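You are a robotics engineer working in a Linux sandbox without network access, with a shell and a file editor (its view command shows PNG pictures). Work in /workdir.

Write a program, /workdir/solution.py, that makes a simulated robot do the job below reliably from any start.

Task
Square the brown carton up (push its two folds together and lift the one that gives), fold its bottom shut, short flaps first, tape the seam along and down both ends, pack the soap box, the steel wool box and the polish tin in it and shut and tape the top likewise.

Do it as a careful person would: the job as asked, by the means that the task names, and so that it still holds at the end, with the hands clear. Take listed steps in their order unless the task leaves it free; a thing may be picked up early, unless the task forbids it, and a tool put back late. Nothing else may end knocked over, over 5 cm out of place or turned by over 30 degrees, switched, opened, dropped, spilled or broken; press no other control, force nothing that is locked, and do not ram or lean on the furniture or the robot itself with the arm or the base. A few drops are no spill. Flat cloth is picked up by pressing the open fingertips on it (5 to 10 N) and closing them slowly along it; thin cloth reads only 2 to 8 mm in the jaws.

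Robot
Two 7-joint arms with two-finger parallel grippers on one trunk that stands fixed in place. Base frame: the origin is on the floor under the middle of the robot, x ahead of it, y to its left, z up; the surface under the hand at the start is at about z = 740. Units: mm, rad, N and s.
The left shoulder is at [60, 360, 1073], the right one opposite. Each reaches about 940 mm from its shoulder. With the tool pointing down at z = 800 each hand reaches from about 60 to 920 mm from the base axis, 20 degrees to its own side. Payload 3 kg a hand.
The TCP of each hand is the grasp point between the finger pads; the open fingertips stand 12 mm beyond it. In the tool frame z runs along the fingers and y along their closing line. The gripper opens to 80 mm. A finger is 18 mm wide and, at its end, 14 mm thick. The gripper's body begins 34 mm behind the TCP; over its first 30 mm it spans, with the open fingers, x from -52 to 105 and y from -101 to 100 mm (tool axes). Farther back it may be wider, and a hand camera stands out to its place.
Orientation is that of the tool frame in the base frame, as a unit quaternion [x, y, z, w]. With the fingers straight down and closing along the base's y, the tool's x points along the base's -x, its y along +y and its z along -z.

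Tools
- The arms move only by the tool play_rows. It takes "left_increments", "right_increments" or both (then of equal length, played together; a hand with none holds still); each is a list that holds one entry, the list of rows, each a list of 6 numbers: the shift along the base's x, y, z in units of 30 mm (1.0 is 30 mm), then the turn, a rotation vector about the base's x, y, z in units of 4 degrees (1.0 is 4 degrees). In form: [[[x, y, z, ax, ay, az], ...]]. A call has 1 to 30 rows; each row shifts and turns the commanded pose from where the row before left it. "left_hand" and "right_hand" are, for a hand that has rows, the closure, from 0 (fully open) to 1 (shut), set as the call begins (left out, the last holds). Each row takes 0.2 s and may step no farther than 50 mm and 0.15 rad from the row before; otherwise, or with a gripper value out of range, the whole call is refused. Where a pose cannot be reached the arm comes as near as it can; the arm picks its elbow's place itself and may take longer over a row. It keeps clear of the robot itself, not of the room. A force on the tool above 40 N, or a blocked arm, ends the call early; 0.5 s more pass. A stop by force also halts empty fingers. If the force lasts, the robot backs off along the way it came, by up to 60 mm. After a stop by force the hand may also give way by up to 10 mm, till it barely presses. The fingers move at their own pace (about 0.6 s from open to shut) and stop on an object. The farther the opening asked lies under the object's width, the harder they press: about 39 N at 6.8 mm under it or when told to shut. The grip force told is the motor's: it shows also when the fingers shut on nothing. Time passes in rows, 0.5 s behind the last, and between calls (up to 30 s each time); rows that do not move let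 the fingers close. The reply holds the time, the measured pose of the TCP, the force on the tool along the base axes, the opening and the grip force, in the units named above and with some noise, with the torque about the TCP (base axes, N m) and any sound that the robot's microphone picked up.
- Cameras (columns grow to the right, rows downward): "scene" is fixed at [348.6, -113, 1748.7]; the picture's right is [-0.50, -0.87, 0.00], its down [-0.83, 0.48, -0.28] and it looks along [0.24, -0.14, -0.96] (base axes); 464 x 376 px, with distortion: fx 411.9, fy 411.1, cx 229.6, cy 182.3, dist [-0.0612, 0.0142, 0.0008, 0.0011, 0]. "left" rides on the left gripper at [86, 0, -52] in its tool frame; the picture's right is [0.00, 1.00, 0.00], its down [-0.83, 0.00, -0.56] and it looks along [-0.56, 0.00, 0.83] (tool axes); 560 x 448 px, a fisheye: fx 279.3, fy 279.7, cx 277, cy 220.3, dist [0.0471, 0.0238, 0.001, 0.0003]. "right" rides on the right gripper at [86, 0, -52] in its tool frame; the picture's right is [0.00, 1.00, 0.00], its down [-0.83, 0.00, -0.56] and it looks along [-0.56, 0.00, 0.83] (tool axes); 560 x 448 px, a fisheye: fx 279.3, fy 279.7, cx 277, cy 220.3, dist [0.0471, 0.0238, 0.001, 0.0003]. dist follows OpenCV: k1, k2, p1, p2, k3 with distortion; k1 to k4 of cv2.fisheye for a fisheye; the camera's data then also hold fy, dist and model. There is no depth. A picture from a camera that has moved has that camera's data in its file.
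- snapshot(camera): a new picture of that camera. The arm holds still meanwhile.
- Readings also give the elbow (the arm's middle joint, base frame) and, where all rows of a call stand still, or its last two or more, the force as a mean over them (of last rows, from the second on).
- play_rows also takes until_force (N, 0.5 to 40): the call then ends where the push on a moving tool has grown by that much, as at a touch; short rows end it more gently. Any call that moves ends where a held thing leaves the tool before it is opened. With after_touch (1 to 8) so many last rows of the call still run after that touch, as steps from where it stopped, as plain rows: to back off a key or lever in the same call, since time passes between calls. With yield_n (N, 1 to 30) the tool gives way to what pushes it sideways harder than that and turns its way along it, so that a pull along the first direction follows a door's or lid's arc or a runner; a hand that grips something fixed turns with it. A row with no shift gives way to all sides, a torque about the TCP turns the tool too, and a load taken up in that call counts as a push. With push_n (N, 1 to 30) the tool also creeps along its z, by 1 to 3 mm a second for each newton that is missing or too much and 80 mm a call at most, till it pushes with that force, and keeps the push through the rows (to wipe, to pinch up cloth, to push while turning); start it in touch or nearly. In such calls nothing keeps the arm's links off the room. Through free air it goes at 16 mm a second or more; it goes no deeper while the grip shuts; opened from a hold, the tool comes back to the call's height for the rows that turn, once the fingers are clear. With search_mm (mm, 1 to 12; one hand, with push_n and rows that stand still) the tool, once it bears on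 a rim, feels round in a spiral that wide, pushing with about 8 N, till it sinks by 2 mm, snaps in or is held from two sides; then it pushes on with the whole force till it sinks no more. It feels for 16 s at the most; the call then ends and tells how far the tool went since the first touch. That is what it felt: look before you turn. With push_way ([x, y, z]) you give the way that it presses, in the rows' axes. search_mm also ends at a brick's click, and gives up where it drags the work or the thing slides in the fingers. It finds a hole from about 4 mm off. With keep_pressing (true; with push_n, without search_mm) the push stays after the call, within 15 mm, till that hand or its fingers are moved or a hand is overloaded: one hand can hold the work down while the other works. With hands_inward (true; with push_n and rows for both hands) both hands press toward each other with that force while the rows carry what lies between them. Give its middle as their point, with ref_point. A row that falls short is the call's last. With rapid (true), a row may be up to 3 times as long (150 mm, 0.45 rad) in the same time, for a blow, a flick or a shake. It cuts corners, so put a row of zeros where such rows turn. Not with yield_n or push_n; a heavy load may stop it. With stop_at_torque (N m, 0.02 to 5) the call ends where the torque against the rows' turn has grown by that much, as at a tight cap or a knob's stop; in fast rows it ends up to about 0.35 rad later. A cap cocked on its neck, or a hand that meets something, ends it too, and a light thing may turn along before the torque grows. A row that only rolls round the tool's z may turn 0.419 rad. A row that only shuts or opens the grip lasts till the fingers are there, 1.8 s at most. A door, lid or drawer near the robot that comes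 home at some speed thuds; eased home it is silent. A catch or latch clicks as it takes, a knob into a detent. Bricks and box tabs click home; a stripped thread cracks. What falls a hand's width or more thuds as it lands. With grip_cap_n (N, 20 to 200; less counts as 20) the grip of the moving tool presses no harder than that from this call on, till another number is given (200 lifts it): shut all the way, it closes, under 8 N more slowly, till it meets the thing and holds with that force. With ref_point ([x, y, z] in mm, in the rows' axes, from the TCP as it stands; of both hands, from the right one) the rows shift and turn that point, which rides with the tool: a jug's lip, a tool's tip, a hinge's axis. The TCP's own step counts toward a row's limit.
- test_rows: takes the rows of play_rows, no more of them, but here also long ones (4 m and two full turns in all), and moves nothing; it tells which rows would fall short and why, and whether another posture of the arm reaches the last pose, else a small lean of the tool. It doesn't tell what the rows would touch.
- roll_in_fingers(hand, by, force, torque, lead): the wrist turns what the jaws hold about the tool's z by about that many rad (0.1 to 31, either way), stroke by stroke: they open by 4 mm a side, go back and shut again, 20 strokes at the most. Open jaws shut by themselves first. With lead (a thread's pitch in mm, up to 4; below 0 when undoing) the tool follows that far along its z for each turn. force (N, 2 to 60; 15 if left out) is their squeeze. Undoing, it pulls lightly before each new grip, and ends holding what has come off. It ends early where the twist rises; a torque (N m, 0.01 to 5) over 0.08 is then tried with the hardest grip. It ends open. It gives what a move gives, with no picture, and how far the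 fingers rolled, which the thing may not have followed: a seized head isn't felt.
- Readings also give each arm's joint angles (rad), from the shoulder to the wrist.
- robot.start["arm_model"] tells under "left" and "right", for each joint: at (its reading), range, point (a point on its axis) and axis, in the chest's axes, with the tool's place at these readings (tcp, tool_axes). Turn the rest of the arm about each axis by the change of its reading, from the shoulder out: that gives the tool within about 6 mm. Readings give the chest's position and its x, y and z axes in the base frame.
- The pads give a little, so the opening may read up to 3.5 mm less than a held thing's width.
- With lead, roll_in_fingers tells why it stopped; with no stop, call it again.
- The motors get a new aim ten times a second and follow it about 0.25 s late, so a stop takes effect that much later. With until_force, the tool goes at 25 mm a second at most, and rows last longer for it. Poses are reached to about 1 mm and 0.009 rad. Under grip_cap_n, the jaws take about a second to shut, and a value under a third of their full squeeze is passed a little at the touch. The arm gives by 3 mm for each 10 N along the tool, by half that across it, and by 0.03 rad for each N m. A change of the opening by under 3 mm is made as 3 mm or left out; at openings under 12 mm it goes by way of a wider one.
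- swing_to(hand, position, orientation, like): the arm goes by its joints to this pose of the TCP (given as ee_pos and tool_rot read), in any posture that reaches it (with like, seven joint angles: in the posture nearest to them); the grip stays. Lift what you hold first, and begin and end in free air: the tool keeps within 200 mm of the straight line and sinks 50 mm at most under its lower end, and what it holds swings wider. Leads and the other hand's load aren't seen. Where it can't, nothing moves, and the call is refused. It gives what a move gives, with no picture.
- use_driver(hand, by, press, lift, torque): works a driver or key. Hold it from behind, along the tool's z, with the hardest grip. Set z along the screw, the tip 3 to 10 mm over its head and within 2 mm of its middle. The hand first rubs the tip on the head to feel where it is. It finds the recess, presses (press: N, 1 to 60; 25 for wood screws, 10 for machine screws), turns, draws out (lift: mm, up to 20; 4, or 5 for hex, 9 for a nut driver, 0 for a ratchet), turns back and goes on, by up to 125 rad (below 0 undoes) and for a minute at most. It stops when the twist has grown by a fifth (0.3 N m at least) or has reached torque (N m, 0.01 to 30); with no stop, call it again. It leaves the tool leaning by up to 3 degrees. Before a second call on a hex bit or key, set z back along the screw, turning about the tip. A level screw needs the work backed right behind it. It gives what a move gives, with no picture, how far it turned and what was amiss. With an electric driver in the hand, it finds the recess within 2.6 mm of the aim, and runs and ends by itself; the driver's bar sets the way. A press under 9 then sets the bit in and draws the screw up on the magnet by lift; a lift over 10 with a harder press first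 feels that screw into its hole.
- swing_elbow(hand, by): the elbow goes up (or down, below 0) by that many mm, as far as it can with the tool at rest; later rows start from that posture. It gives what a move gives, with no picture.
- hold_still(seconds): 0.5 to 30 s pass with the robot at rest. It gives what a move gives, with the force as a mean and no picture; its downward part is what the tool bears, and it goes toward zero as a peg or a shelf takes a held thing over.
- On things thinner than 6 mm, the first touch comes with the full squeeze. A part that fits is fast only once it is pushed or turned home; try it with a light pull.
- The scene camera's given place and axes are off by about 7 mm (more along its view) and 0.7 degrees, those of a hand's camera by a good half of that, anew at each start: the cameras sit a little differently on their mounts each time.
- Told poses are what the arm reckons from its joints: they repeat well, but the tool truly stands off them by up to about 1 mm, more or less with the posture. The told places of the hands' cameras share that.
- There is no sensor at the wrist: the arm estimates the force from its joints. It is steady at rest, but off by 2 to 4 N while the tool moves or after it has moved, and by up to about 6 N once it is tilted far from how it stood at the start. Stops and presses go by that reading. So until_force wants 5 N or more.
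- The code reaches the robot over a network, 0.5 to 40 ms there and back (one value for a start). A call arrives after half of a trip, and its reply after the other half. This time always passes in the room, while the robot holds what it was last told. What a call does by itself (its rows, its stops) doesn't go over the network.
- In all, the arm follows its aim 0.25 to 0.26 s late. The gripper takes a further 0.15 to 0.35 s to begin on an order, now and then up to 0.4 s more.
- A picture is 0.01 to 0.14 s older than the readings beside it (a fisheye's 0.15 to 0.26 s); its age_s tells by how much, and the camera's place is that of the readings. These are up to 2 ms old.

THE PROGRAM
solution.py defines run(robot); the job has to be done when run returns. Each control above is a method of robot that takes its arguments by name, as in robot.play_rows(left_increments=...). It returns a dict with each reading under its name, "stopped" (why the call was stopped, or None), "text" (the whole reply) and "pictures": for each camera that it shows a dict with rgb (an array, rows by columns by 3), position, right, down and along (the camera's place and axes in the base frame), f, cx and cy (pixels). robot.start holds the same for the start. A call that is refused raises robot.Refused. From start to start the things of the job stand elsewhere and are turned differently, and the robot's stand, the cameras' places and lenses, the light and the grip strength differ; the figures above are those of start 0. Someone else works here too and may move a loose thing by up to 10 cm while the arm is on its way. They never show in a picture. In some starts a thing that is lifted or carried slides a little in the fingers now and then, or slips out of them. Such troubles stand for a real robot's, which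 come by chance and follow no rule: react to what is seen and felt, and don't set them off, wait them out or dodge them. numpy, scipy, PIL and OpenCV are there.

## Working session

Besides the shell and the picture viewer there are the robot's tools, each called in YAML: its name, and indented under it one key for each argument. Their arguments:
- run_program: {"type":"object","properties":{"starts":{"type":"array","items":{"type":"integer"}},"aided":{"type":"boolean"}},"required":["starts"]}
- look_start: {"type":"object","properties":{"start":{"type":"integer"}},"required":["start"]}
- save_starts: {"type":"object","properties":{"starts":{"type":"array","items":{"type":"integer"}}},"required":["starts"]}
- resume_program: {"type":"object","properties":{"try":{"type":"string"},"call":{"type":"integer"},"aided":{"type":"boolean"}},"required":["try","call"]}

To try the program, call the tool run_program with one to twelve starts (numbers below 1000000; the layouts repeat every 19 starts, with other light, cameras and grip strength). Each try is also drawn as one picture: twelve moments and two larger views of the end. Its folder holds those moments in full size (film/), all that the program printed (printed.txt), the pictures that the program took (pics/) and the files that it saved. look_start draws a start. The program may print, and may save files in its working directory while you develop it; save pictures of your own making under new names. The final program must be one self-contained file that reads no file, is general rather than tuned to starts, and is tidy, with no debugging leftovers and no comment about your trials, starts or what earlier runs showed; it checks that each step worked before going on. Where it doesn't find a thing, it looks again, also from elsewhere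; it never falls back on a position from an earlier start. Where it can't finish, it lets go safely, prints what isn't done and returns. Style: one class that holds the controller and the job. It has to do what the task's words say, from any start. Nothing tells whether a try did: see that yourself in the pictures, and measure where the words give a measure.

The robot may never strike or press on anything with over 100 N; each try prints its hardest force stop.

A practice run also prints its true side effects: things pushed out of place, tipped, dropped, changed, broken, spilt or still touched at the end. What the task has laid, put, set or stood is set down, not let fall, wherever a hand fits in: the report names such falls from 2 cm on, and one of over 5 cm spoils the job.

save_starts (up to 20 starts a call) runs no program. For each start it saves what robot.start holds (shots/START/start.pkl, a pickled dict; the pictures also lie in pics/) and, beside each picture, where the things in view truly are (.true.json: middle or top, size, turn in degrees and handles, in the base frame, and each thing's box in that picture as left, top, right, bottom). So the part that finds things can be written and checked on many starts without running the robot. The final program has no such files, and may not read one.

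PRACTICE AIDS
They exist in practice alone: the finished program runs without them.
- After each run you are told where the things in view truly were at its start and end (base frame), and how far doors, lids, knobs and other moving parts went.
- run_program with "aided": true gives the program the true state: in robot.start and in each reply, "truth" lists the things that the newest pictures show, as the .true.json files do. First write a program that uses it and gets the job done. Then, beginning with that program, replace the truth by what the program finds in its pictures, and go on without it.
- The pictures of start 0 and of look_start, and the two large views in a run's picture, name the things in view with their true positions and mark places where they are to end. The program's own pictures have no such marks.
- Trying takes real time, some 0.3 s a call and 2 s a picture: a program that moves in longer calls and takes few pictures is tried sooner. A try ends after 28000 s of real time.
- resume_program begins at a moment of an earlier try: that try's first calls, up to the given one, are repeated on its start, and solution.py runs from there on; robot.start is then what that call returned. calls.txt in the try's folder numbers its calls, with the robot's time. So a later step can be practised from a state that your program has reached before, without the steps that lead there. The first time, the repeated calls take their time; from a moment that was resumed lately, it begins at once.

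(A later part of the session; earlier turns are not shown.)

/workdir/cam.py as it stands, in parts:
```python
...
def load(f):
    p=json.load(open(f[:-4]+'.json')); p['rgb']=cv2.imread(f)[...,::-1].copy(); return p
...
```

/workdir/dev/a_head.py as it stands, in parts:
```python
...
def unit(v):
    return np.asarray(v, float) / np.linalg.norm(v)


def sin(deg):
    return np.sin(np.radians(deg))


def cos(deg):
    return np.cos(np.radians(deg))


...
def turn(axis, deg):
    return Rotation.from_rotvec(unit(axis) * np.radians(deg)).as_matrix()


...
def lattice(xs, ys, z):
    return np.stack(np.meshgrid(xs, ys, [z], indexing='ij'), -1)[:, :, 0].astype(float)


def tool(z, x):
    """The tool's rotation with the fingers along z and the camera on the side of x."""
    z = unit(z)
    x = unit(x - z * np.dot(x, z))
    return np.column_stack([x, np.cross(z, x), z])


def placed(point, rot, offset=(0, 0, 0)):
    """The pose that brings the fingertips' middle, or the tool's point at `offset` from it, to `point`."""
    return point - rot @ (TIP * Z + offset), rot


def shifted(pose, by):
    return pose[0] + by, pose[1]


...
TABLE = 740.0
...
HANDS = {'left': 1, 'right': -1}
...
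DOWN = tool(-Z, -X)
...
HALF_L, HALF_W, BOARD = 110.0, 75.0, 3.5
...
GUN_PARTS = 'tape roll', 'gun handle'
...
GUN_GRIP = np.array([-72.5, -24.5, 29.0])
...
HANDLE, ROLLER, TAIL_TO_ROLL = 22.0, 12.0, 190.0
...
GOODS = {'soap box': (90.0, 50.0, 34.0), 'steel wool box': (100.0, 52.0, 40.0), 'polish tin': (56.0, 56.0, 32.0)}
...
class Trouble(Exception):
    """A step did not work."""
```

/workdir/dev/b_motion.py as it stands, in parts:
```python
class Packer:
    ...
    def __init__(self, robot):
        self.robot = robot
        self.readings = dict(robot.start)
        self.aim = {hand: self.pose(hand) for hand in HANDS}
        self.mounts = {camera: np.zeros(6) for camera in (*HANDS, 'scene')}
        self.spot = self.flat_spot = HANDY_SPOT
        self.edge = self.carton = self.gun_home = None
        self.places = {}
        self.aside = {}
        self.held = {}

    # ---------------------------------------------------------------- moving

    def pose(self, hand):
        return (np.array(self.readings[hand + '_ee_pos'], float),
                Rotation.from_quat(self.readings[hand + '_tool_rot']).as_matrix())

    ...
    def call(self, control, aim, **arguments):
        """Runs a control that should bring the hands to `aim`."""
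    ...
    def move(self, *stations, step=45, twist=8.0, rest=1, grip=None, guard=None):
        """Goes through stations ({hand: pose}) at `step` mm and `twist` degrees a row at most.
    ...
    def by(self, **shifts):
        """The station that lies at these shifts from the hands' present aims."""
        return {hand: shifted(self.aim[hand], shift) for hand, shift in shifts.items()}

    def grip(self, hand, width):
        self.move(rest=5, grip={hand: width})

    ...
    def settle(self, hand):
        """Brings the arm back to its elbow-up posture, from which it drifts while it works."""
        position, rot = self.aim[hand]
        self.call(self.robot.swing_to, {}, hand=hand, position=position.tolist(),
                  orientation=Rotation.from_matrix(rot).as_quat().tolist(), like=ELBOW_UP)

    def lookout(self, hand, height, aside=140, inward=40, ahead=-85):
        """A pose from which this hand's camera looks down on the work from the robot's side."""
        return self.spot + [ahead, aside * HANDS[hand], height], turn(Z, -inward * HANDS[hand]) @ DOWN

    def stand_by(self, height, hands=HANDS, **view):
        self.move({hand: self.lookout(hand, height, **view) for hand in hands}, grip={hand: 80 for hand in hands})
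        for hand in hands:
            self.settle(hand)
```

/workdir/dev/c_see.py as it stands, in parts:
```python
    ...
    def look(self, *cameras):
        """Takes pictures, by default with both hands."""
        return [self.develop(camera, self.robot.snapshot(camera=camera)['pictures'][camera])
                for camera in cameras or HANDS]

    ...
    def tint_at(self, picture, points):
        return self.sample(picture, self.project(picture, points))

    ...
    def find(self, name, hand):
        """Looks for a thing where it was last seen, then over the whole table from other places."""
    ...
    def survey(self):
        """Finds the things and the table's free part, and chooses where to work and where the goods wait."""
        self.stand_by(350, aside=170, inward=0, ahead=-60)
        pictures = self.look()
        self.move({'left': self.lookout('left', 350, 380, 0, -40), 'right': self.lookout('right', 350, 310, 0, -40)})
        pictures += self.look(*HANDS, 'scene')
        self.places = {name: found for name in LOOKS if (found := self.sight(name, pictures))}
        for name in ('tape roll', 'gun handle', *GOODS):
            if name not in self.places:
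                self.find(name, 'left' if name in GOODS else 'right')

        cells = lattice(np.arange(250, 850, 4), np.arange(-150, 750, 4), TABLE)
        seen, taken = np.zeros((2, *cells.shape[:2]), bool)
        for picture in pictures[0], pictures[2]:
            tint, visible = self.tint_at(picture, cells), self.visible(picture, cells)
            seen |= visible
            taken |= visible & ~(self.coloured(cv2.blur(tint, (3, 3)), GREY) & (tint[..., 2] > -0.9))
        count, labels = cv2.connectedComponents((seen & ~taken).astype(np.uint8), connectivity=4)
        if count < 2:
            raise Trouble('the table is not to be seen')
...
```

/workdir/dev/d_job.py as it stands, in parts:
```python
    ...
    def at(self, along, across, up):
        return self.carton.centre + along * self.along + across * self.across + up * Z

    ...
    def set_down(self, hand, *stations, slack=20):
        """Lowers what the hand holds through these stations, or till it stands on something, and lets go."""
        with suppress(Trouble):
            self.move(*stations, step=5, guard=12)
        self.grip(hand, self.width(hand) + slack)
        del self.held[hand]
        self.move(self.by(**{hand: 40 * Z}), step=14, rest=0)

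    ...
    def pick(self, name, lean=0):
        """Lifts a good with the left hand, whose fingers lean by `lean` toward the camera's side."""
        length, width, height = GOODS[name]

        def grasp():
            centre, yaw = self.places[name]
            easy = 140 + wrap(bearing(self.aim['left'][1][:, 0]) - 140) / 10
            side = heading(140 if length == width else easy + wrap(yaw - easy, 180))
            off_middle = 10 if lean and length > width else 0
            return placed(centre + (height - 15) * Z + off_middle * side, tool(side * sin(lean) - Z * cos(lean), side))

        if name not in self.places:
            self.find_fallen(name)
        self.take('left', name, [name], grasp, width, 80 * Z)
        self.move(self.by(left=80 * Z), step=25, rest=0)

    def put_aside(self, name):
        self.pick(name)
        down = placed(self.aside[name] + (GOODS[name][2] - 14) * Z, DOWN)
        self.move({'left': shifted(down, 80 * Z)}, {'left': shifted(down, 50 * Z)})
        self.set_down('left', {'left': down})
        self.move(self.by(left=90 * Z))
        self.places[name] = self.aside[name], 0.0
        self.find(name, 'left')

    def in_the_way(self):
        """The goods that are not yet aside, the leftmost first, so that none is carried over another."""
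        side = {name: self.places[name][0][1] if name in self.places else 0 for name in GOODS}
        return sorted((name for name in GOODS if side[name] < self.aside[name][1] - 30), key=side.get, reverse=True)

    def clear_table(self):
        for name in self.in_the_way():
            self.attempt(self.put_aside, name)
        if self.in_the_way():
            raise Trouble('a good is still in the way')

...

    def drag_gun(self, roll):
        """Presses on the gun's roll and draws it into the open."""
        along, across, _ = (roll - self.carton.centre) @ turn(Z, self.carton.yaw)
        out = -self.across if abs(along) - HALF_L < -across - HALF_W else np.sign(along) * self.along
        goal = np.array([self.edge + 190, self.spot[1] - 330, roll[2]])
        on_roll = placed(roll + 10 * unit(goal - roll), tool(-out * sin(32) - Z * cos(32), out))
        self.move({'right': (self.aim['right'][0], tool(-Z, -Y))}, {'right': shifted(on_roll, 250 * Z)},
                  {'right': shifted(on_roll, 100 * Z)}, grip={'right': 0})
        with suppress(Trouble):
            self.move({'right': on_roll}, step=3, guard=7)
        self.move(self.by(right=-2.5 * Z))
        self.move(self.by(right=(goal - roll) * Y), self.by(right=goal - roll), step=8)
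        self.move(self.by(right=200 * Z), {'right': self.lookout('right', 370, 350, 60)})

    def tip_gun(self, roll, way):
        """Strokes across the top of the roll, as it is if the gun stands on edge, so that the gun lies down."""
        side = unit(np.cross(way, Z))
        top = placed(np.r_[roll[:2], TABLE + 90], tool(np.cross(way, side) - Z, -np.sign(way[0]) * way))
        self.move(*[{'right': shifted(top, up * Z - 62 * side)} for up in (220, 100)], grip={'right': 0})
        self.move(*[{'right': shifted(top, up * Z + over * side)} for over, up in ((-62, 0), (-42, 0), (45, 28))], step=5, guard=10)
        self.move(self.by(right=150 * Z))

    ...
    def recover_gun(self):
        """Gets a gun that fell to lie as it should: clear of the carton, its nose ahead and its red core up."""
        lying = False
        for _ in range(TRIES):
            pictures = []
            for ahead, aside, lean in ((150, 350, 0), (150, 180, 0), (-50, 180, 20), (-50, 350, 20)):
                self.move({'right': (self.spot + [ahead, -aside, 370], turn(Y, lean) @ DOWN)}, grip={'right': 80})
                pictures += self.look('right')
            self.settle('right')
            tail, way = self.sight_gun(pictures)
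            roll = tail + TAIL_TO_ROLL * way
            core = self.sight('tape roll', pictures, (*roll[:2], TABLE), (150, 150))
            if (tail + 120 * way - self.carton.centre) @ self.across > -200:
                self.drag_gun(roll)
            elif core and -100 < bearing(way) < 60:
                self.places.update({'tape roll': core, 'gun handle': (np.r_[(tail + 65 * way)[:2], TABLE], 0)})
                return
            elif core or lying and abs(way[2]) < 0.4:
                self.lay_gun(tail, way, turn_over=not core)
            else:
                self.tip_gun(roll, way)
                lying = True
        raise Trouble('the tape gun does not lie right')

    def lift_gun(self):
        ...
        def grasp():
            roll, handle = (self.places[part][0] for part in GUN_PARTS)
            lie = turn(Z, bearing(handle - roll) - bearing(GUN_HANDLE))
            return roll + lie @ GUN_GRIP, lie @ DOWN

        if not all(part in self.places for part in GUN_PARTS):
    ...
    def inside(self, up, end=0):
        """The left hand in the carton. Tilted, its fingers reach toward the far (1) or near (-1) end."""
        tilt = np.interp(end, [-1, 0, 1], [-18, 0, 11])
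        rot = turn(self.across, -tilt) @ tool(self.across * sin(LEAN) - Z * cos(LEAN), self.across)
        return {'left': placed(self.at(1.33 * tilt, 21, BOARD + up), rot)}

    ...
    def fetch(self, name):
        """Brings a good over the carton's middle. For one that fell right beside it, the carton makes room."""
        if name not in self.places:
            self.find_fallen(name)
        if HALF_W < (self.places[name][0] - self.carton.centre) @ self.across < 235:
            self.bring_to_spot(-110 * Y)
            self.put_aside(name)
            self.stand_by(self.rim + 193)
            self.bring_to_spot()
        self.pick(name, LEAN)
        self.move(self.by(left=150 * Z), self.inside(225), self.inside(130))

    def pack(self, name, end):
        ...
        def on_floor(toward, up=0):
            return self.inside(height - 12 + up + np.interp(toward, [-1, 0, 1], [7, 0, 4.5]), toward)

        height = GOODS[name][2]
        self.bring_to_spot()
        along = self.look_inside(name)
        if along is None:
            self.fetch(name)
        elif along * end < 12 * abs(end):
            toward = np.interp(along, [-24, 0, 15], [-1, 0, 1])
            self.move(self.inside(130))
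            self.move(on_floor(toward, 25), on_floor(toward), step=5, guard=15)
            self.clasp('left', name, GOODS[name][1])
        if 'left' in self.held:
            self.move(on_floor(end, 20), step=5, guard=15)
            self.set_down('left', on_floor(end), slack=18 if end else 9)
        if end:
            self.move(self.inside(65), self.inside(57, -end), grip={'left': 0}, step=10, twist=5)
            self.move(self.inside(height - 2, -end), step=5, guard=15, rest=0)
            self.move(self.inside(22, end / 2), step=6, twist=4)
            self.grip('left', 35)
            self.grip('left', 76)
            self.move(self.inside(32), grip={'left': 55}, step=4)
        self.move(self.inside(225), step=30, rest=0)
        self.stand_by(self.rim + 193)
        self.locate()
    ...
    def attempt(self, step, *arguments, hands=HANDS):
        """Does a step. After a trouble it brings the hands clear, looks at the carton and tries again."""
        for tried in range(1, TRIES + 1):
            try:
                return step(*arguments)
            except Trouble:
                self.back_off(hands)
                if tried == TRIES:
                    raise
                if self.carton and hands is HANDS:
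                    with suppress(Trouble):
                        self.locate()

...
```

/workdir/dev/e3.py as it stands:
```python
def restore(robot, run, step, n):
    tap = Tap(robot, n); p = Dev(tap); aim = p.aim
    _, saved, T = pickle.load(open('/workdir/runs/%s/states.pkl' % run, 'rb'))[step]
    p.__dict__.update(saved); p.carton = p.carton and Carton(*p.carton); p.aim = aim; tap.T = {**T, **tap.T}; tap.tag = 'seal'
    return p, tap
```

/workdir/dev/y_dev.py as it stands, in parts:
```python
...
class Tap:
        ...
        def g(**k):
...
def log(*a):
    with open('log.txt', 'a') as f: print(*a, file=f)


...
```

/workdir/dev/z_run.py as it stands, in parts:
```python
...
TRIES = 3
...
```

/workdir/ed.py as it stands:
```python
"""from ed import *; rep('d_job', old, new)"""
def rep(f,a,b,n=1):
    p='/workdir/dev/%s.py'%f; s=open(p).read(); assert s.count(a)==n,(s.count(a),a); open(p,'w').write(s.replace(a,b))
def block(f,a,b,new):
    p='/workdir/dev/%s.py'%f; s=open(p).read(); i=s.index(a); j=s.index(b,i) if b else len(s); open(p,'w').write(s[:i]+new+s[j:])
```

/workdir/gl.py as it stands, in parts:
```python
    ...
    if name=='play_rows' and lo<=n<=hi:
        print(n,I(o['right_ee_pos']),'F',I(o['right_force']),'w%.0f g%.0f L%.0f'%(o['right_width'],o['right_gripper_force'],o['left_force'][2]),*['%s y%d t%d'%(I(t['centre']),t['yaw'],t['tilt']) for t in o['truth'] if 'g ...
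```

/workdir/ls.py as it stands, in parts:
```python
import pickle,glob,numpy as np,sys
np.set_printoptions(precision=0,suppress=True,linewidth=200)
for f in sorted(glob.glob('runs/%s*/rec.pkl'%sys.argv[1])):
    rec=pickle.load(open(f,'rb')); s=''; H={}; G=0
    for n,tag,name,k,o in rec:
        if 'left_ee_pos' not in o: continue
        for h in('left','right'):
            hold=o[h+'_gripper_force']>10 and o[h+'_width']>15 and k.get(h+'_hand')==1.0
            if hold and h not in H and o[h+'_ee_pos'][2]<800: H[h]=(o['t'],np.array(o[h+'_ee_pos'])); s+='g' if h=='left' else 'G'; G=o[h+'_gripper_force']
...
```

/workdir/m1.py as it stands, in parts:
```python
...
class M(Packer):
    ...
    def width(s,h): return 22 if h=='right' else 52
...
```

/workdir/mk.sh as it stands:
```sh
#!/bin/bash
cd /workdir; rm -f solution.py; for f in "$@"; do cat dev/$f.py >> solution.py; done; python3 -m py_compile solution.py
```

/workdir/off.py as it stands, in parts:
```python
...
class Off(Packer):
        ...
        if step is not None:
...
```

```bash
cd /workdir && python3 - <<'E'
from ed import *
block('d_job',"    def drag_gun(","    def tip_gun(",'''    def drag_gun(self, roll, shift):
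        """Presses on the gun's roll, leaning away from the carton or the wall, and draws it along."""
        along, across, _ = (roll - self.carton.centre) @ turn(Z, self.carton.yaw)
        out = Y if shift[1] > 0 else -self.across if abs(along) - HALF_L < -across - HALF_W else np.sign(along) * self.along
        on_roll = placed(roll + 10 * unit(shift), tool(-out * sin(32) - Z * cos(32), out))
        self.move({'right': (self.aim['right'][0], tool(-Z, shift * Y))}, {'right': shifted(on_roll, 250 * Z)},
                  {'right': shifted(on_roll, 100 * Z)}, grip={'right': 0})
        with suppress(Trouble):
            self.move({'right': on_roll}, step=3, guard=7)
        self.move(self.by(right=-2.5 * Z))
        self.move(self.by(right=shift * Y), self.by(right=shift), step=8)
        self.move(self.by(right=200 * Z), {'right': self.lookout('right', 370, 350, 60)})

''')
rep('d_job',"""            if (tail + 120 * way - self.carton.centre) @ self.across > -200:
                self.drag_gun(roll)
""","""            if (middle - self.carton.centre) @ self.across > -200 or min(tail[1], middle[1]) < self.rightmost:
                self.drag_gun(roll, [self.edge + 170, self.spot[1] - 310, middle[2]] - middle)
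""")
rep('d_job',"            roll = tail + TAIL_TO_ROLL * way\n","            middle, roll = tail + 120 * way, tail + TAIL_TO_ROLL * way\n")
rep('d_job',"""            return roll + lie @ GUN_GRIP, lie @ DOWN
""","""            if (roll + lie @ GUN_GRIP)[1] < self.rightmost - 5:
                del self.places['tape roll']
                raise Trouble('the tape gun lies too near the wall')
            return roll + lie @ GUN_GRIP, lie @ DOWN
""")
rep('c_see',"""                self.find(name, 'left' if name in GOODS else 'right')
""","""                self.find(name, 'left' if name in GOODS else 'right')
        self.rightmost = self.places['gun handle'][0][1] - 25  # beyond the gun there is a wall
""")
rep('b_motion',"self.edge = self.carton = self.gun_home = None","self.edge = self.rightmost = self.carton = self.gun_home = None") if 'self.edge = self.carton' in open('dev/b_motion.py').read() else print('elsewhere')
E
grep -n "self.edge = " dev/*.py | head; python3 - <<'E'
import pickle,numpy as np
np.set_printoptions(precision=0,suppress=True)
rec=pickle.load(open('/workdir/runs/057_start45/rec.pkl','rb'))
for n,tag,name,k,o in rec:
    if 8<n<100 and 'left_ee_pos' in o:
        T={t['name']:t for t in o.get('truth') or []}
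        if o['left_ee_pos'][2]<850: print(n,np.array(o['left_ee_pos']),'w%.0f'%o['left_width'],[(g[:4],T[g]['centre'],T[g]['yaw'],T[g].get('tilt')) for g in('steel wool box',) if g in T],(o['stopped'] or '')[28:70])
E
```

```text
dev/b_motion.py:10:        self.edge = self.rightmost = self.carton = self.gun_home = None
dev/c_see.py:190:        self.edge = np.percentile(cells[free.argmax(0), 0, 0][free.any(0)], 20)
12 [667. 265. 842.] w76 [('stee', [698.0, 353.0, 760.0], -85.0, 0)] 
13 [667. 265. 777.] w76 [('stee', [698.0, 353.0, 760.0], -85.0, 0)] 
14 [667. 265. 777.] w0 [('stee', [698.0, 353.0, 760.0], -85.0, 0)] 
16 [667. 265. 777.] w0 [('stee', [698.0, 353.0, 760.0], -85.0, 0)] 
17 [667. 265. 777.] w20 [('stee', [698.0, 353.0, 760.0], -85.0, 0)] 
18 [668. 266. 812.] w20 [('stee', [698.0, 353.0, 760.0], -85.0, 0)] 
29 [695. 358. 842.] w76 [('stee', [698.0, 353.0, 760.0], -85.0, 0)] 
30 [695. 358. 777.] w76 [('stee', [698.0, 353.0, 760.0], -85.0, 0)] 
31 [695. 358. 777.] w52 [('stee', [696.0, 353.0, 760.0], -86.0, 0)] 
32 [695. 358. 850.] w6 [('stee', [695.0, 357.0, 760.0], -87.0, 0)] : the held thing left the tool; the comman
34 [695. 358. 850.] w0 [('stee', [695.0, 357.0, 760.0], -87.0, 0)] 
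35 [695. 357. 850.] w20 [('stee', [695.0, 357.0, 760.0], -87.0, 0)] 
50 [692. 361. 842.] w76 [('stee', [695.0, 357.0, 760.0], -87.0, 0)] 
51 [692. 361. 777.] w76 [('stee', [695.0, 357.0, 760.0], -87.0, 0)] 
52 [692. 361. 778.] w52 [('stee', [692.0, 357.0, 760.0], -88.0, 0)] 
71 [503. 140. 849.] w80 [('stee', [560.0, 491.0, 760.0], -27.0, 0)] 
73 [497. 140. 834.] w80 [('stee', [560.0, 491.0, 760.0], -27.0, 0)] 
74 [497. 140. 770.] w80 [('stee', [560.0, 491.0, 760.0], -27.0, 0)] 
75 [497. 140. 770.] w55 [('stee', [560.0, 491.0, 760.0], -27.0, 0)] 
76 [497. 140. 850.] w55 [('stee', [560.0, 491.0, 760.0], -27.0, 0)] 
77 [506. 427. 820.] w55 [('stee', [560.0, 491.0, 760.0], -27.0, 0)] 
78 [506. 426. 771.] w55 [('stee', [560.0, 491.0, 760.0], -27.0, 0)] 
79 [506. 426. 771.] w75 [('stee', [560.0, 491.0, 760.0], -27.0, 0)] 
80 [506. 426. 810.] w75 [('stee', [560.0, 491.0, 760.0], -27.0, 0)] 
85 [791. 132. 836.] w74 [('stee', [560.0, 491.0, 760.0], -27.0, 0)] 
86 [791. 132. 772.] w74 [('stee', [560.0, 491.0, 760.0], -27.0, 0)] 
87 [791. 132. 772.] w50 [('stee', [560.0, 491.0, 760.0], -27.0, 0)] 
89 [630. 427. 823.] w50 [('stee', [560.0, 491.0, 760.0], -27.0, 0)] 
90 [631. 427. 792.] w50 [('stee', [551.0, 496.0, 760.0], -30.0, 0)] : the force on the tool changed by as much
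91 [630. 427. 792.] w70 [('stee', [550.0, 496.0, 760.0], -30.0, 0)] 
92 [630. 427. 832.] w70 [('stee', [550.0, 496.0, 760.0], -30.0, 0)] 
```

```bash
cd /workdir && python3 - <<'E'
from ed import *
block('d_job',"        side = {name: self.places[name][0][1]","    def clear_table",'''        place = {name: self.places[name][0] if name in self.places else 1000 * Y for name in GOODS}
        return sorted((name for name in GOODS if np.linalg.norm(place[name] - self.aside[name]) > 30), key=lambda name: -place[name][1])

''')
rep('b_motion',"""            self.aim = {hand: self.pose(hand) for hand in HANDS}
            raise""","""            self.aim = {hand: self.pose(hand) for hand in HANDS}
            self.knocks += 'passed its limit' in self.readings['text']
            raise""")
rep('b_motion',"        self.held = {}\n","        self.held = {}\n        self.knocks = 0\n")
rep('d_job',"if tried == TRIES:","if tried == TRIES or self.knocks >= TRIES:")
E
cat > dev/e4.py <<'E'


def run(robot):
    p, tap = restore(robot, '057_start48', 7, 172)
    try:
        p.rightmost = -567.7 - 25; p.knocks = 0
        for part in GUN_PARTS: p.places.pop(part, None)
        p.attempt(p.stow_gun, hands=['right'])
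    except Exception as e: log('FAILED', traceback.format_exc()[-300:])
    pickle.dump(tap.rec, open('rec.pkl', 'wb'))
E
./mk.sh $(cat parts) y_dev e3 e4
```

```text
(no output)
```

resume_program:
  try: "057_start48"
  call: 172
  aided: true

```text
start 48: the program ran to its end; ended at 434 s after 45 calls; force stops 0; side effects: none; picture: runs/058_start48/film.png
truly, at the start (base frame, mm): brown carton middle [489.0, -182.0, 742.0], turned -96.0 degrees; soap box middle [697.0, 60.0, 757.0], turned -21.0 degrees; brown carton inside top [444.0, -178.0, 818.0], turned -96.0 degrees; steel wool box middle [422.0, 26.0, 760.0], turned 142.0 degrees; polish tin middle [509.0, 201.0, 756.0], turned -99.0 degrees; brown carton back top flap middle [562.0, -341.0, 751.0], turned to 0.0 degrees (shut 90.0, open 0.0); brown carton back wall middle [473.0, -332.0, 751.0], turned to 178.0 degrees (shut 90.0, open 0.0); brown carton back bottom flap middle [385.0, -323.0, 751.0], turned to 0.0 degrees (shut 90.0, open 0.0); red tape gun middle [574.0, -536.0, 769.0], turned 10.0 degrees; orange cloth middle [763.0, 230.0, 766.0], its own corners [[837.0, 193.0, 743.0], [753.0, 278.0, 743.0], [665.0, 285.0, 743.0], [762.0, 106.0, 743.0]], 28% lying open; brown carton front top flap middle [577.0, -191.0, 742.0], turned to 0.0 degrees (shut 90.0, open 0.0); brown carton left top flap middle [577.0, -156.0, 748.0], turned to 0.0 degrees (shut 90.0, open 0.0); brown carton left wall middle [492.0, -148.0, 748.0], turned to 2.0 degrees (shut 90.0, open 0.0); brown carton front bottom flap middle [400.0, -173.0, 742.0], turned to 0.0 degrees (shut 90.0, open 0.0); brown carton left bottom flap middle [408.0, -139.0, 748.0], turned to 0.0 degrees (shut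 90.0, open 0.0); carton leaflet middle [888.0, -168.0, 873.0], turned -95.0 degrees
truly, at the end (base frame, mm): brown carton middle [489.0, 85.0, 866.0], turned -165.0 degrees; soap box middle [697.0, 362.0, 757.0], turned 0.0 degrees; brown carton inside top [509.0, 11.0, 911.0], turned -165.0 degrees; steel wool box middle [444.0, 353.0, 760.0], turned -178.0 degrees; polish tin middle [564.0, 355.0, 756.0], turned -60.0 degrees; brown carton front bottom flap middle [499.0, 48.0, 917.0], turned to 90.3 degrees (shut 90.0, open 0.0); red tape gun middle [573.0, -534.0, 769.0], turned 11.0 degrees; brown carton right bottom flap middle [438.0, -9.0, 913.0], turned to 90.0 degrees (shut 90.0, open 0.0); brown carton left bottom flap middle [580.0, 31.0, 913.0], turned to 90.0 degrees (shut 90.0, open 0.0); brown carton back bottom flap middle [519.0, -26.0, 917.0], turned to 90.2 degrees (shut 90.0, open 0.0); brown carton right wall middle [401.0, -19.0, 866.0], turned to 89.8 degrees (shut 90.0, open 0.0); brown carton left wall middle [617.0, 41.0, 866.0], turned to 89.8 degrees (shut 90.0, open 0.0); brown carton front top flap middle [489.0, 85.0, 778.0], turned to 0.7 degrees (shut 90.0, open 0.0); brown carton back wall middle [529.0, -63.0, 866.0], turned to 90.2 degrees (shut 90.0, open 0.0); brown carton right top flap middle [401.0, -19.0, 782.0], turned to 0.0 degrees (shut 90.0, open 0.0); brown carton left top flap middle [617.0, 41.0, 782.0], turned to 0.0 degrees (shut 90.0, open 0.0)
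truly, parts that move: brown carton back top flap turns from 90 (shut) to 0 (open) degrees: 0 at the start, -0.3 to 1.4 on the way, 0.5 at the end; brown carton back wall turns from 90 (shut) to 0 (open) degrees: 178 at the start, 45 to 178 on the way, 90.2 at the end; brown carton back bottom flap turns from 90 (shut) to 0 (open) degrees: 0 at the start, 0 to 90.3 on the way, 90.2 at the end; brown carton front top flap turns from 90 (shut) to 0 (open) degrees: 0 at the start, -0.2 to 1.3 on the way, 0.7 at the end; brown carton left top flap turns from 90 (shut) to 0 (open) degrees: 0 at the start, 0 to 0 on the way, 0 at the end; brown carton left wall turns from 90 (shut) to 0 (open) degrees: 2 at the start, 2 to 135 on the way, 89.8 at the end; brown carton front bottom flap turns from 90 (shut) to 0 (open) degrees: 0 at the start, -2 to 90.3 on the way, 90.3 at the end; brown carton left bottom flap turns from 90 (shut) to 0 (open) degrees: 0 at the start, 0 to 144.1 on the way, 90 at the end
```

View /workdir/runs/057_start50/film.png

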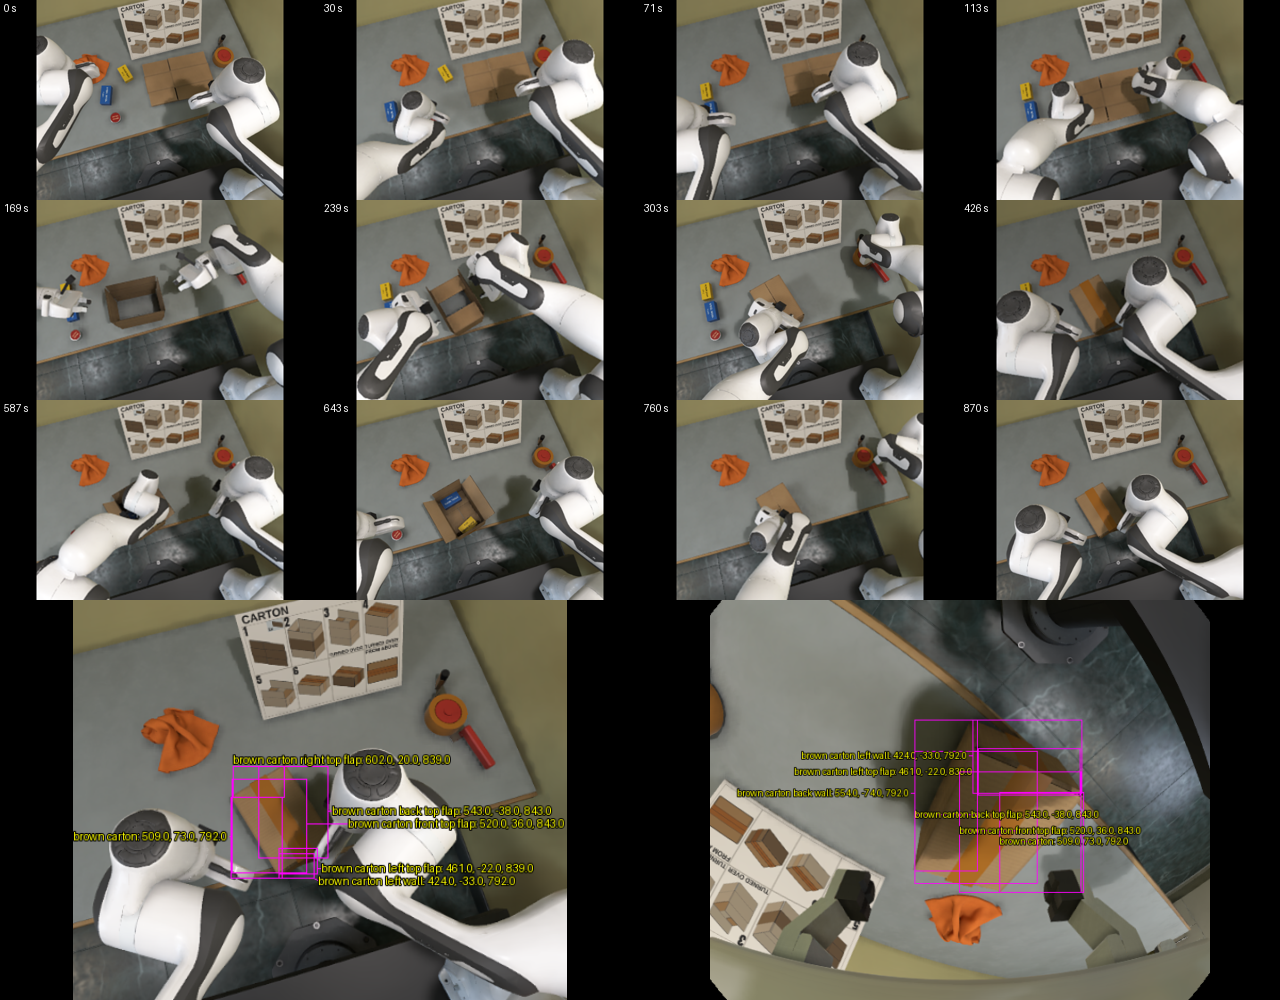

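```bash
cd /workdir; python3 ls.py 0 | grep -o "g\[LOST[^]]*\]\]" | sed 's/g\[LOST@[0-9]* //' | sort | tr '\n' ' '
```

```text
+1.2 [ 0.  0. 76.]] +1.2 [ 0.  0. 80.]] +1.2 [-0. -0. 80.]] +1.3 [ 0. -0. 72.]] +1.3 [ 1.  0. 67.]] +1.3 [-1.  0. 77.]] +1.4 [ 0.  0. 80.]] +1.4 [-1.  1. 71.]] +1.5 [ 0. -0. 80.]] +1.5 [-0. -0. 80.]] +1.5 [-0. -0. 80.]] +2.6 [ 14. 148.  81.]] +2.6 [-54.  94.  80.]] +2.9 [  2. -11. 229.]] +2.9 [-61. 102.  81.]] +3.3 [ -26. -108.  224.]] +3.3 [-98. 196.  81.]] +3.4 [ 61. 187.  52.]] +3.6 [  28. -152.  221.]] +3.7 [  12. -144.  223.]] +3.9 [-163.  159.   81.]] +4.4 [ -52. -352.  215.]] +5.2 [-285.  278.   56.]] 
```

```bash
cd /workdir && python3 - <<'E'
import pickle,glob,numpy as np
np.set_printoptions(precision=0,suppress=True)
for f in sorted(glob.glob('runs/0[345]*/rec.pkl')):
    rec=pickle.load(open(f,'rb')); T={}
    for i,(n,tag,name,k,o) in enumerate(rec):
        T.update({t['name']:t for t in o.get('truth') or []})
        if 'left the tool' in str(o.get('stopped')) and '(left' in o['stopped']:
            P=np.array(o['left_ee_pos']); prev=[r for r in rec[:i] if r[4].get('left_width',0)>40 and r[4]['left_gripper_force']>10][-1][4]
            G={t['name']:t for t in prev.get('truth') or [] if t['name'] in('soap box','steel wool box','polish tin')}
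            if not G: continue
            g=min(G,key=lambda a:np.linalg.norm(np.array(G[a]['centre'])-prev['left_ee_pos']))
            later=[t for r in rec[i+3:i+22] for t in r[4].get('truth') or [] if t['name']==g]
            print(f[5:-8],n,tag,g[:6],P,later and (later[0]['centre'],later[0]['yaw'],later[0].get('tilt')))
E
```

```text
035_start3 15 put_aside soap b [594.  88. 848.] ([595.0, 85.0, 757.0], -90.0, 0)
035_start7 18 put_aside soap b [506. 403. 827.] ([522.0, 388.0, 757.0], 172.0, 0)
038_start3 220 pack soap b [464. 203. 991.] ([460.0, 243.0, 757.0], -26.0, 0)
038_start3 240 pack soap b [458. 234. 999.] ([460.0, 243.0, 757.0], -28.0, 0)
038_start30 15 put_aside soap b [702. 174. 852.] ([703.0, 175.0, 757.0], 143.0, 0)
042_start1 16 put_aside soap b [542. 322. 853.] ([571.0, 270.0, 776.0], 140.0, 28)
042_start5 40 put_aside polish [681. 232. 852.] ([662.0, 155.0, 759.0], 2.0, 6)
044_start1 16 clear_table polish [594. 478. 822.] ([574.0, 469.0, 756.0], -122.0, 0)
044_start1 48 clear_table soap b [640. 126. 849.] ([638.0, 128.0, 757.0], 113.0, 0)
044_start1 350 pack polish [543. 120. 983.] ([578.0, 211.0, 756.0], -106.0, 0)
044_start10 255 pack steel  [436. 355. 856.] ([431.0, 348.0, 760.0], 174.0, 0)
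045_start13 40 clear_table soap b [684. 186. 855.] ([705.0, 149.0, 757.0], -73.0, 0)
045_start13 248 pack soap b [551. 263. 994.] ([563.0, 302.0, 757.0], -12.0, 0)
045_start13 304 pack steel  [459. 348. 999.] ([483.0, 472.0, 760.0], 164.0, 180)
045_start13 359 pack polish [456. 366. 848.] ([446.0, 367.0, 756.0], 168.0, 0)
045_start8 16 clear_table steel  [596. 378. 858.] ([634.0, 314.0, 760.0], 12.0, 0)
045_start8 49 clear_table polish [490. 175. 849.] ([495.0, 179.0, 756.0], 147.0, 0)
057_start41 27 clear_table steel  [315.  99. 859.] ([317.0, 99.0, 760.0], 80.0, 0)
057_start45 32 clear_table steel  [695. 358. 850.] ([695.0, 357.0, 760.0], -87.0, 0)
057_start45 54 clear_table steel  [528. 520. 859.] ([560.0, 491.0, 760.0], -27.0, 0)
057_start47 39 clear_table polish [401. -64. 842.] ([399.0, -66.0, 756.0], -102.0, 0)
057_start50 334 pack polish [511. 351. 848.] ([506.0, 346.0, 756.0], 129.0, 0)
```

```bash
cd /workdir && python3 - <<'E'
from ed import *
rep('d_job',"self.move(self.by(left=150 * Z), self.inside(225), self.inside(130))",
 "self.move({'left': shifted(self.inside(215)['left'], 185 * self.across)}, self.inside(215), self.inside(130))")
rep('d_job',"""        self.move(self.by(left=80 * Z), step=25, rest=0)

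    def put_aside""","""        self.move(self.by(left=80 * Z), step=25, rest=0)
        if self.width('left') < (width + height) / 2:
            self.lay_flat()
            raise Trouble(f'the {name} stood on its side')

    def lay_flat(self):
        \"\"\"Sets a good that is held on edge down so far aslant that it sinks onto its broad side.\"\"\"
        (x, y, _), rot = self.aim['left']
        side = rot[:, 0] * [1, 1, 0]
        low = np.array([x, y, TABLE + 57]), turn(side, 48 * np.sign(side @ (Y - X))) @ tool(-Z, side)
        self.move({'left': shifted(low, 55 * Z)})
        self.set_down('left', {'left': low}, slack=46)

    def put_aside""")
rep('d_job',"""        elif along * end < 12 * abs(end):
""","""        elif along * end < 12 * abs(end) or name not in self.packed and abs(along) < 40:
            self.packed.add(name)
""")
rep('d_job',"""slack=18 if end else 9)
""","""slack=18 if end else 9)
            self.packed.add(name)
""")
rep('b_motion',"        self.knocks = 0\n","        self.packed = set()\n        self.knocks = 0\n")
E
grep "== step 9" runs/057_start38/log.txt
cat > dev/e4.py <<'E'


def run(robot):
    p, tap = restore(robot, '057_start38', 9, CALL); tap.tag = 'pack'
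    try:
        name = 'soap box'; p.pick(name)
        down = placed(p.at(10, 195, 20), tool(-Z, p.across))
        p.move({'left': shifted(down, 80 * Z + 40 * p.across)}, {'left': shifted(down, 30 * Z)}); p.set_down('left', {'left': down}); p.move(p.by(left=250 * Z)); p.stand_by(p.rim + 193)
        p.attempt(p.pack, name, -1)
        name = 'steel wool box'; p.pick(name)
        (x, y, _), rot = p.aim['left']; side = rot[:, 0] * [1, 1, 0]
        low = np.array([x, y + 30, TABLE + 85]), turn(side, 68 * np.sign(side @ (Y - X))) @ tool(-Z, side)
        p.move({'left': shifted(low, 55 * Z)}); p.set_down('left', {'left': low}, slack=46); p.move(p.by(left=250 * Z)); p.stand_by(p.rim + 193)
        p.attempt(p.pack, name, 1)
        name = 'polish tin'; p.pick(name)
        c = np.array([520, 60, 1150.])
        p.move(p.by(left=250 * Z), {'left': placed(c + Y, tool(-Y, -X)), 'right': placed(c - 70 * Y, tool(Y, Z))}, step=30)
        p.move({'right': placed(c - 2 * Y, tool(Y, Z))}, step=6); p.grip('right', 0); p.grip('left', 80); del p.held['left']
        p.move(p.by(left=100 * Y)); p.move({'left': p.lookout('left', 400, 620, 0)})
        down = placed(np.array([480, 290, TABLE + 19.]), tool(-Z, -Y))
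        p.move({'right': shifted(down, 300 * Z)}, {'right': shifted(down, 30 * Z)}); p.held['right'] = 0
        p.set_down('right', {'right': down}); p.move(p.by(right=300 * Z), {'right': p.lookout('right', 370)}); p.stand_by(p.rim + 193)
        for a in ((470, 220, 240), (470, 360, 240), (480, 290, 110)):
            p.move({'left': (np.array(a) + TABLE * Z, DOWN)}); p.look('left')
        p.find(name, 'left')
    except Exception as e: log('FAILED', traceback.format_exc()[-300:])
    pickle.dump(tap.rec, open('rec.pkl', 'wb'))
E
N=$(grep "== step 9 " runs/057_start38/log.txt | sed 's/.*call \([0-9]*\).*/\1/'); sed -i "s/CALL/$N/" dev/e4.py; ./mk.sh $(cat parts) y_dev e3 e4; echo $N
```

```text
== step 9 pack ['soap box', -1] after call 219 t=441
== step 99 DONE t=771
219
```

```bash
cd /workdir && python3 - <<'E'
from ed import *
rep('d_job',"turn(side, 48 * np.sign(side @ (Y - X)))","turn(side, 48)")
E
./mk.sh $(cat parts) y_dev e3 e4
```

```text
(no output)
```

resume_program:
  try: "057_start38"
  call: 219
  aided: true

```text
start 38: the program ran to its end; ended at 719 s after 156 calls; force stops 0; side effects: stock tin is still touched; picture: runs/059_start38/film.png
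truly, at the start (base frame, mm): brown carton middle [503.0, -245.0, 742.0], turned -79.0 degrees; soap box middle [667.0, -18.0, 757.0], turned 109.0 degrees; brown carton inside top [459.0, -254.0, 818.0], turned -79.0 degrees; steel wool box middle [487.0, -31.0, 760.0], turned 38.0 degrees; polish tin middle [499.0, 118.0, 756.0], turned -109.0 degrees; brown carton back bottom flap middle [443.0, -409.0, 751.0], turned to 0.0 degrees (shut 90.0, open 0.0); brown carton back wall middle [531.0, -393.0, 751.0], turned to 178.0 degrees (shut 90.0, open 0.0); brown carton back top flap middle [618.0, -376.0, 751.0], turned to 0.0 degrees (shut 90.0, open 0.0); brown carton front bottom flap middle [415.0, -262.0, 742.0], turned to 0.0 degrees (shut 90.0, open 0.0); brown carton left bottom flap middle [413.0, -227.0, 748.0], turned to 0.0 degrees (shut 90.0, open 0.0); brown carton left wall middle [496.0, -211.0, 748.0], turned to 2.0 degrees (shut 90.0, open 0.0); orange cloth middle [763.0, 180.0, 766.0], its own corners [[837.0, 143.0, 743.0], [753.0, 228.0, 743.0], [665.0, 235.0, 743.0], [762.0, 56.0, 743.0]], 28% lying open; red tape gun middle [574.0, -586.0, 769.0], turned 10.0 degrees; brown carton front top flap middle [590.0, -229.0, 742.0], turned to 0.0 degrees (shut 90.0, open 0.0); brown carton left top flap middle [580.0, -195.0, 748.0], turned to 0.0 degrees (shut 90.0, open 0.0); carton leaflet middle [887.0, -265.0, 873.0], turned -81.0 degrees
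truly, at the end (base frame, mm): brown carton middle [474.0, 83.0, 792.0], turned 14.0 degrees; soap box middle [414.0, -3.0, 764.0], turned 113.0 degrees; brown carton inside top [493.0, 8.0, 748.0], turned 14.0 degrees; steel wool box middle [570.0, 39.0, 767.0], turned -75.0 degrees; polish tin middle [506.0, 194.0, 1094.0], turned -85.0 degrees; brown carton front top flap middle [468.0, 107.0, 872.0], turned to -40.5 degrees (shut 90.0, open 0.0); brown carton right top flap middle [602.0, 36.0, 877.0], turned to 0.0 degrees (shut 90.0, open 0.0); brown carton left top flap middle [384.0, -20.0, 877.0], turned to -1.5 degrees (shut 90.0, open 0.0); brown carton right wall middle [602.0, 36.0, 792.0], turned to 89.3 degrees (shut 90.0, open 0.0); brown carton back top flap middle [519.0, -90.0, 872.0], turned to -40.7 degrees (shut 90.0, open 0.0); brown carton front bottom flap middle [483.0, 46.0, 742.0], turned to 90.1 degrees (shut 90.0, open 0.0); brown carton left wall middle [385.0, -19.0, 792.0], turned to 89.3 degrees (shut 90.0, open 0.0); brown carton right bottom flap middle [565.0, 26.0, 746.0], turned to 89.8 degrees (shut 90.0, open 0.0); brown carton back wall middle [513.0, -66.0, 792.0], turned to 90.7 degrees (shut 90.0, open 0.0); brown carton left bottom flap middle [422.0, -9.0, 746.0], turned to 89.8 degrees (shut 90.0, open 0.0); brown carton back bottom flap middle [504.0, -29.0, 742.0], turned to 90.0 degrees (shut 90.0, open 0.0)
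truly, parts that move: brown carton back bottom flap turns from 90 (shut) to 0 (open) degrees: 0 at the start, 0 to 90.3 on the way, 90 at the end; brown carton back wall turns from 90 (shut) to 0 (open) degrees: 178 at the start, 45 to 178 on the way, 90.7 at the end; brown carton back top flap turns from 90 (shut) to 0 (open) degrees: 0 at the start, -72.8 to 1.1 on the way, -40.7 at the end; brown carton front bottom flap turns from 90 (shut) to 0 (open) degrees: 0 at the start, -2 to 90.3 on the way, 90.1 at the end; brown carton left bottom flap turns from 90 (shut) to 0 (open) degrees: 0 at the start, 0 to 143.5 on the way, 89.8 at the end; brown carton left wall turns from 90 (shut) to 0 (open) degrees: 2 at the start, 2 to 135 on the way, 89.3 at the end; brown carton front top flap turns from 90 (shut) to 0 (open) degrees: 0 at the start, -73.4 to 1 on the way, -40.5 at the end; brown carton left top flap turns from 90 (shut) to 0 (open) degrees: 0 at the start, -5.1 to 0.1 on the way, -1.5 at the end
```

```bash
cd /workdir && cat > ll.py <<'E'
"""ll.py RUN_startS from to name : left hand low poses + good"""
import pickle,numpy as np,sys
rec=pickle.load(open('/workdir/runs/%s/rec.pkl'%sys.argv[1],'rb'))
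f=lambda v:str([int(round(x)) for x in v]).replace(' ','')
for n,tag,name,k,o in rec:
    if int(sys.argv[2])<=n<=int(sys.argv[3]) and 'left_ee_pos' in o and (o['left_ee_pos'][2]<850 or o['stopped']):
        t=[t for t in o.get('truth') or [] if sys.argv[4] in t['name']]
        print(n,f(o['left_ee_pos']),f(o['left_force']),'w%.0f'%o['left_width'],t and '%s y%d t%s'%(f(t[0]['centre']),t[0]['yaw'],t[0].get('tilt')),(o['stopped'] or '')[34:60])
E
grep -v "^pack\|measured" runs/059_start38/log.txt | cut -c1-170 | head -40
```

```text
   found soap box [688.4 354.9] -0 err [-1.6 -0.1] -0.0
   inside soap box None
   found soap box [462.1 201. ] 101 err [2.1 0. ] -4.1
   fallen soap box [460.1 199.8 740. ] 105.06201377345836 [460.0, 201.0, 757.0] 0
   found soap box [459.8 202.4] 104 err [-0.2  1.4] -0.8
   found soap box [688.6 355.4] 0 err [0.6 0.4] 0.0
   found soap box [686.8 355.6] 0 err [-1.2  0.6] 0.0
   inside soap box -86
   found steel wool box [436.4 355.1] 0 err [-1.6  0.1] 0.0
   inside steel wool box None
   found steel wool box [439.9 357.3] 0 err [1.9 1.3] -1.0
   fallen steel wool box [439.6 356.8 740. ] 0.0 [438.0, 356.0, 760.0] 0
   found steel wool box [437.  356.7] 0 err [-1.   0.7] -1.0
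   inside steel wool box 79
   found polish tin [563.4 354.5] -50 err [ 1.4 -0.5] 0.0
   note: right hand out of reach, approached as far as the arm can: row 14 (row 14: joint 5, 6 at its end (1 is at the shoulder); short by 5.0 mm and 0.07 rad)
FAILED ine 189, in play
    self.call(self.robot.play_rows, stations[-1], **arguments)
    ~~~~~~~~~^^^^^^^^^^^^^^^^^^^^^^^^^^^^^^^^^^^^^^^^^^^^^^^^^
  File "solution.py", line 174, in call
    raise Trouble(self.readings['stopped'] or 'a pose was out of reach')
<run_path>.Trouble: a pose was out of reach
```

```bash
cd /workdir && python3 ll.py 059_start38 310 335 wool; python3 - <<'E'
import pickle
rec=pickle.load(open('/workdir/runs/059_start38/rec.pkl','rb'))
print([(n,name) for n,tag,name,k,o in rec[-9:]])
E
```

```text
314 [436,355,842] [0,-2,3] w76 [438,355,760] y0 t0 
315 [437,355,778] [0,0,3] w76 [438,355,760] y0 t0 
316 [437,355,777] [0,0,3] w52 [438,355,760] y0 t0 
319 [437,385,826] [3,2,3] w52 [438,370,819] y0 t68 
320 [437,385,826] [3,2,4] w80 [438,356,760] y1 t0 
[(367, 'play_rows'), (368, 'play_rows'), (369, 'play_rows'), (370, 'play_rows'), (371, 'play_rows'), (372, 'play_rows'), (373, 'play_rows'), (374, 'play_rows'), (375, 'play_rows')]
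```

```bash
cd /workdir && python3 - <<'E'
from ed import *
block('d_job',"        self.move(self.by(left=80 * Z), step=25, rest=0)\n        if self.width('left') <","    def put_aside",'''        if self.width('left') < (width + height) / 2:
            self.lay_flat(height, width)
            raise Trouble(f'the {name} stood on its side')
        self.move(self.by(left=80 * Z), step=25, rest=0)

    def lay_flat(self, width, height):
        """Grips the good between the fingers by its very top and tilts it till it sinks onto its broad side."""
        position, rot = self.aim['left']
        side = unit(rot[:, 0] * [1, 1, 0])
        foot = np.r_[position[:2], TABLE] + np.cross(side, Z) * width / 2
        top = np.r_[position[:2], TABLE + height - 8] - foot
        upright, *tilting = [{'left': placed(foot + tilt @ top, tilt @ tool(-Z, side))} for tilt in (turn(side, 9 * k) for k in range(6))]
        self.grip('left', width + 12)
        self.move(upright, step=10)
        self.grip('left', 0)
        self.set_down('left', *tilting, slack=46)

''')
E
python3 - <<'E'
from off import *
p=Off('057_start38',9)
sn=[n for n,_,name,k,o in p.rec if name=='snapshot' and k['camera']=='left'][:2]
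pic=p.pic(sn[1]); ys=np.arange(380,600,10)
t=p.tint_at(pic,lattice([440],ys,TABLE))[0]
print([(int(y),round(float(v),2)) for y,v in zip(ys,t[:,0])])
E
```

```text
[(380, 0.0), (390, 0.01), (400, 0.0), (410, 0.0), (420, 0.01), (430, -0.0), (440, 0.0), (450, 0.0), (460, 0.0), (470, 0.01), (480, -0.0), (490, -0.0), (500, -0.01), (510, -0.0), (520, -0.0), (530, -0.0), (540, -0.0), (550, -0.01), (560, -0.01), (570, -0.02), (580, -0.01), (590, -0.02)]
```

```bash
cd /workdir && cat > dev/e4.py <<'E'


def swing(p, hand, pose):
    p.call(p.robot.swing_to, {hand: pose}, hand=hand, position=pose[0].tolist(), orientation=Rotation.from_matrix(pose[1]).as_quat().tolist())


def run(robot):
    p, tap = restore(robot, '057_start38', 9, 219); tap.tag = 'pack'
    try:
        name = 'steel wool box'; p.move({'left': (p.places[name][0] + 130 * Z, DOWN)}); p.find(name, 'left'); home = p.places[name][0]
        g = placed(home + [40, 0, 28], turn(Z, -179) @ DOWN)
        p.move({'left': (home + 130 * Z, turn(Z, -90) @ DOWN)}, {'left': shifted(g, 60 * Z)}); p.move({'left': g}, step=6, guard=10); p.grip('left', 0)
        c = np.array([560, 120, 1080.]); zl, zr = unit(-Y - Z), unit(Y - Z)
        p.move(p.by(left=250 * Z), {'left': placed(c + 40 * X - 8 * zl, tool(zl, X)), 'right': placed(c - 40 * X - 100 * zr, tool(zr, -X))}, step=25)
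        p.move({'right': placed(c - 40 * X - 12 * zr, tool(zr, -X))}, step=6, grip={'right': 60}); p.grip('right', 0); p.grip('left', 70)
        p.move(p.by(left=-80 * zl)); p.move({'left': p.lookout('left', 400, 500, 90)}, {'left': p.lookout('left', 400, 680, 0)})
        down = placed(home + [-40, 0, 39], DOWN)
        p.move({'right': shifted(down, 300 * Z)}, {'right': shifted(down, 30 * Z)}); p.held['right'] = 0
        p.set_down('right', {'right': down}); p.move(p.by(right=300 * Z), {'right': p.lookout('right', 370)}); p.stand_by(p.rim + 193)
        log('STAGED', tap.n)
        p.attempt(p.pack, name, 1)
        name = 'polish tin'; p.pick(name)
        c = np.array([600, 60, 1100.])
        p.move(p.by(left=280 * Z), {'left': placed(c + 60 * Y, tool(-Y - Z / 3, -X))}, step=30)
        swing(p, 'left', placed(c + Y, tool(-Y, Z - X))); swing(p, 'right', placed(c - 70 * Y, tool(Y, -X - Z)))
        p.move({'right': placed(c - 2 * Y, tool(Y, -X - Z))}, step=6); p.grip('right', 0); p.grip('left', 80); del p.held['left']
        p.move(p.by(left=100 * Y)); swing(p, 'left', p.lookout('left', 400, 620, 0)); p.settle('left')
        down = placed(np.array([480, 290, TABLE + 19.]), DOWN)
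        swing(p, 'right', p.lookout('right', 370)); p.settle('right')
        p.move({'right': shifted(down, 300 * Z)}, {'right': shifted(down, 30 * Z)}); p.held['right'] = 0
        p.set_down('right', {'right': down}); p.move(p.by(right=300 * Z), {'right': p.lookout('right', 370)}); p.stand_by(p.rim + 193)
        log('STAGED', tap.n)
        for a in ((470, 220, 240), (470, 360, 240), (480, 290, 110)):
            p.move({'left': (np.array(a) + TABLE * Z, DOWN)}); p.look('left')
        p.find(name, 'left')
    except Exception as e: log('FAILED', traceback.format_exc()[-300:])
    pickle.dump(tap.rec, open('rec.pkl', 'wb'))
E
./mk.sh $(cat parts) y_dev e3 e4
```

```text
(no output)
```

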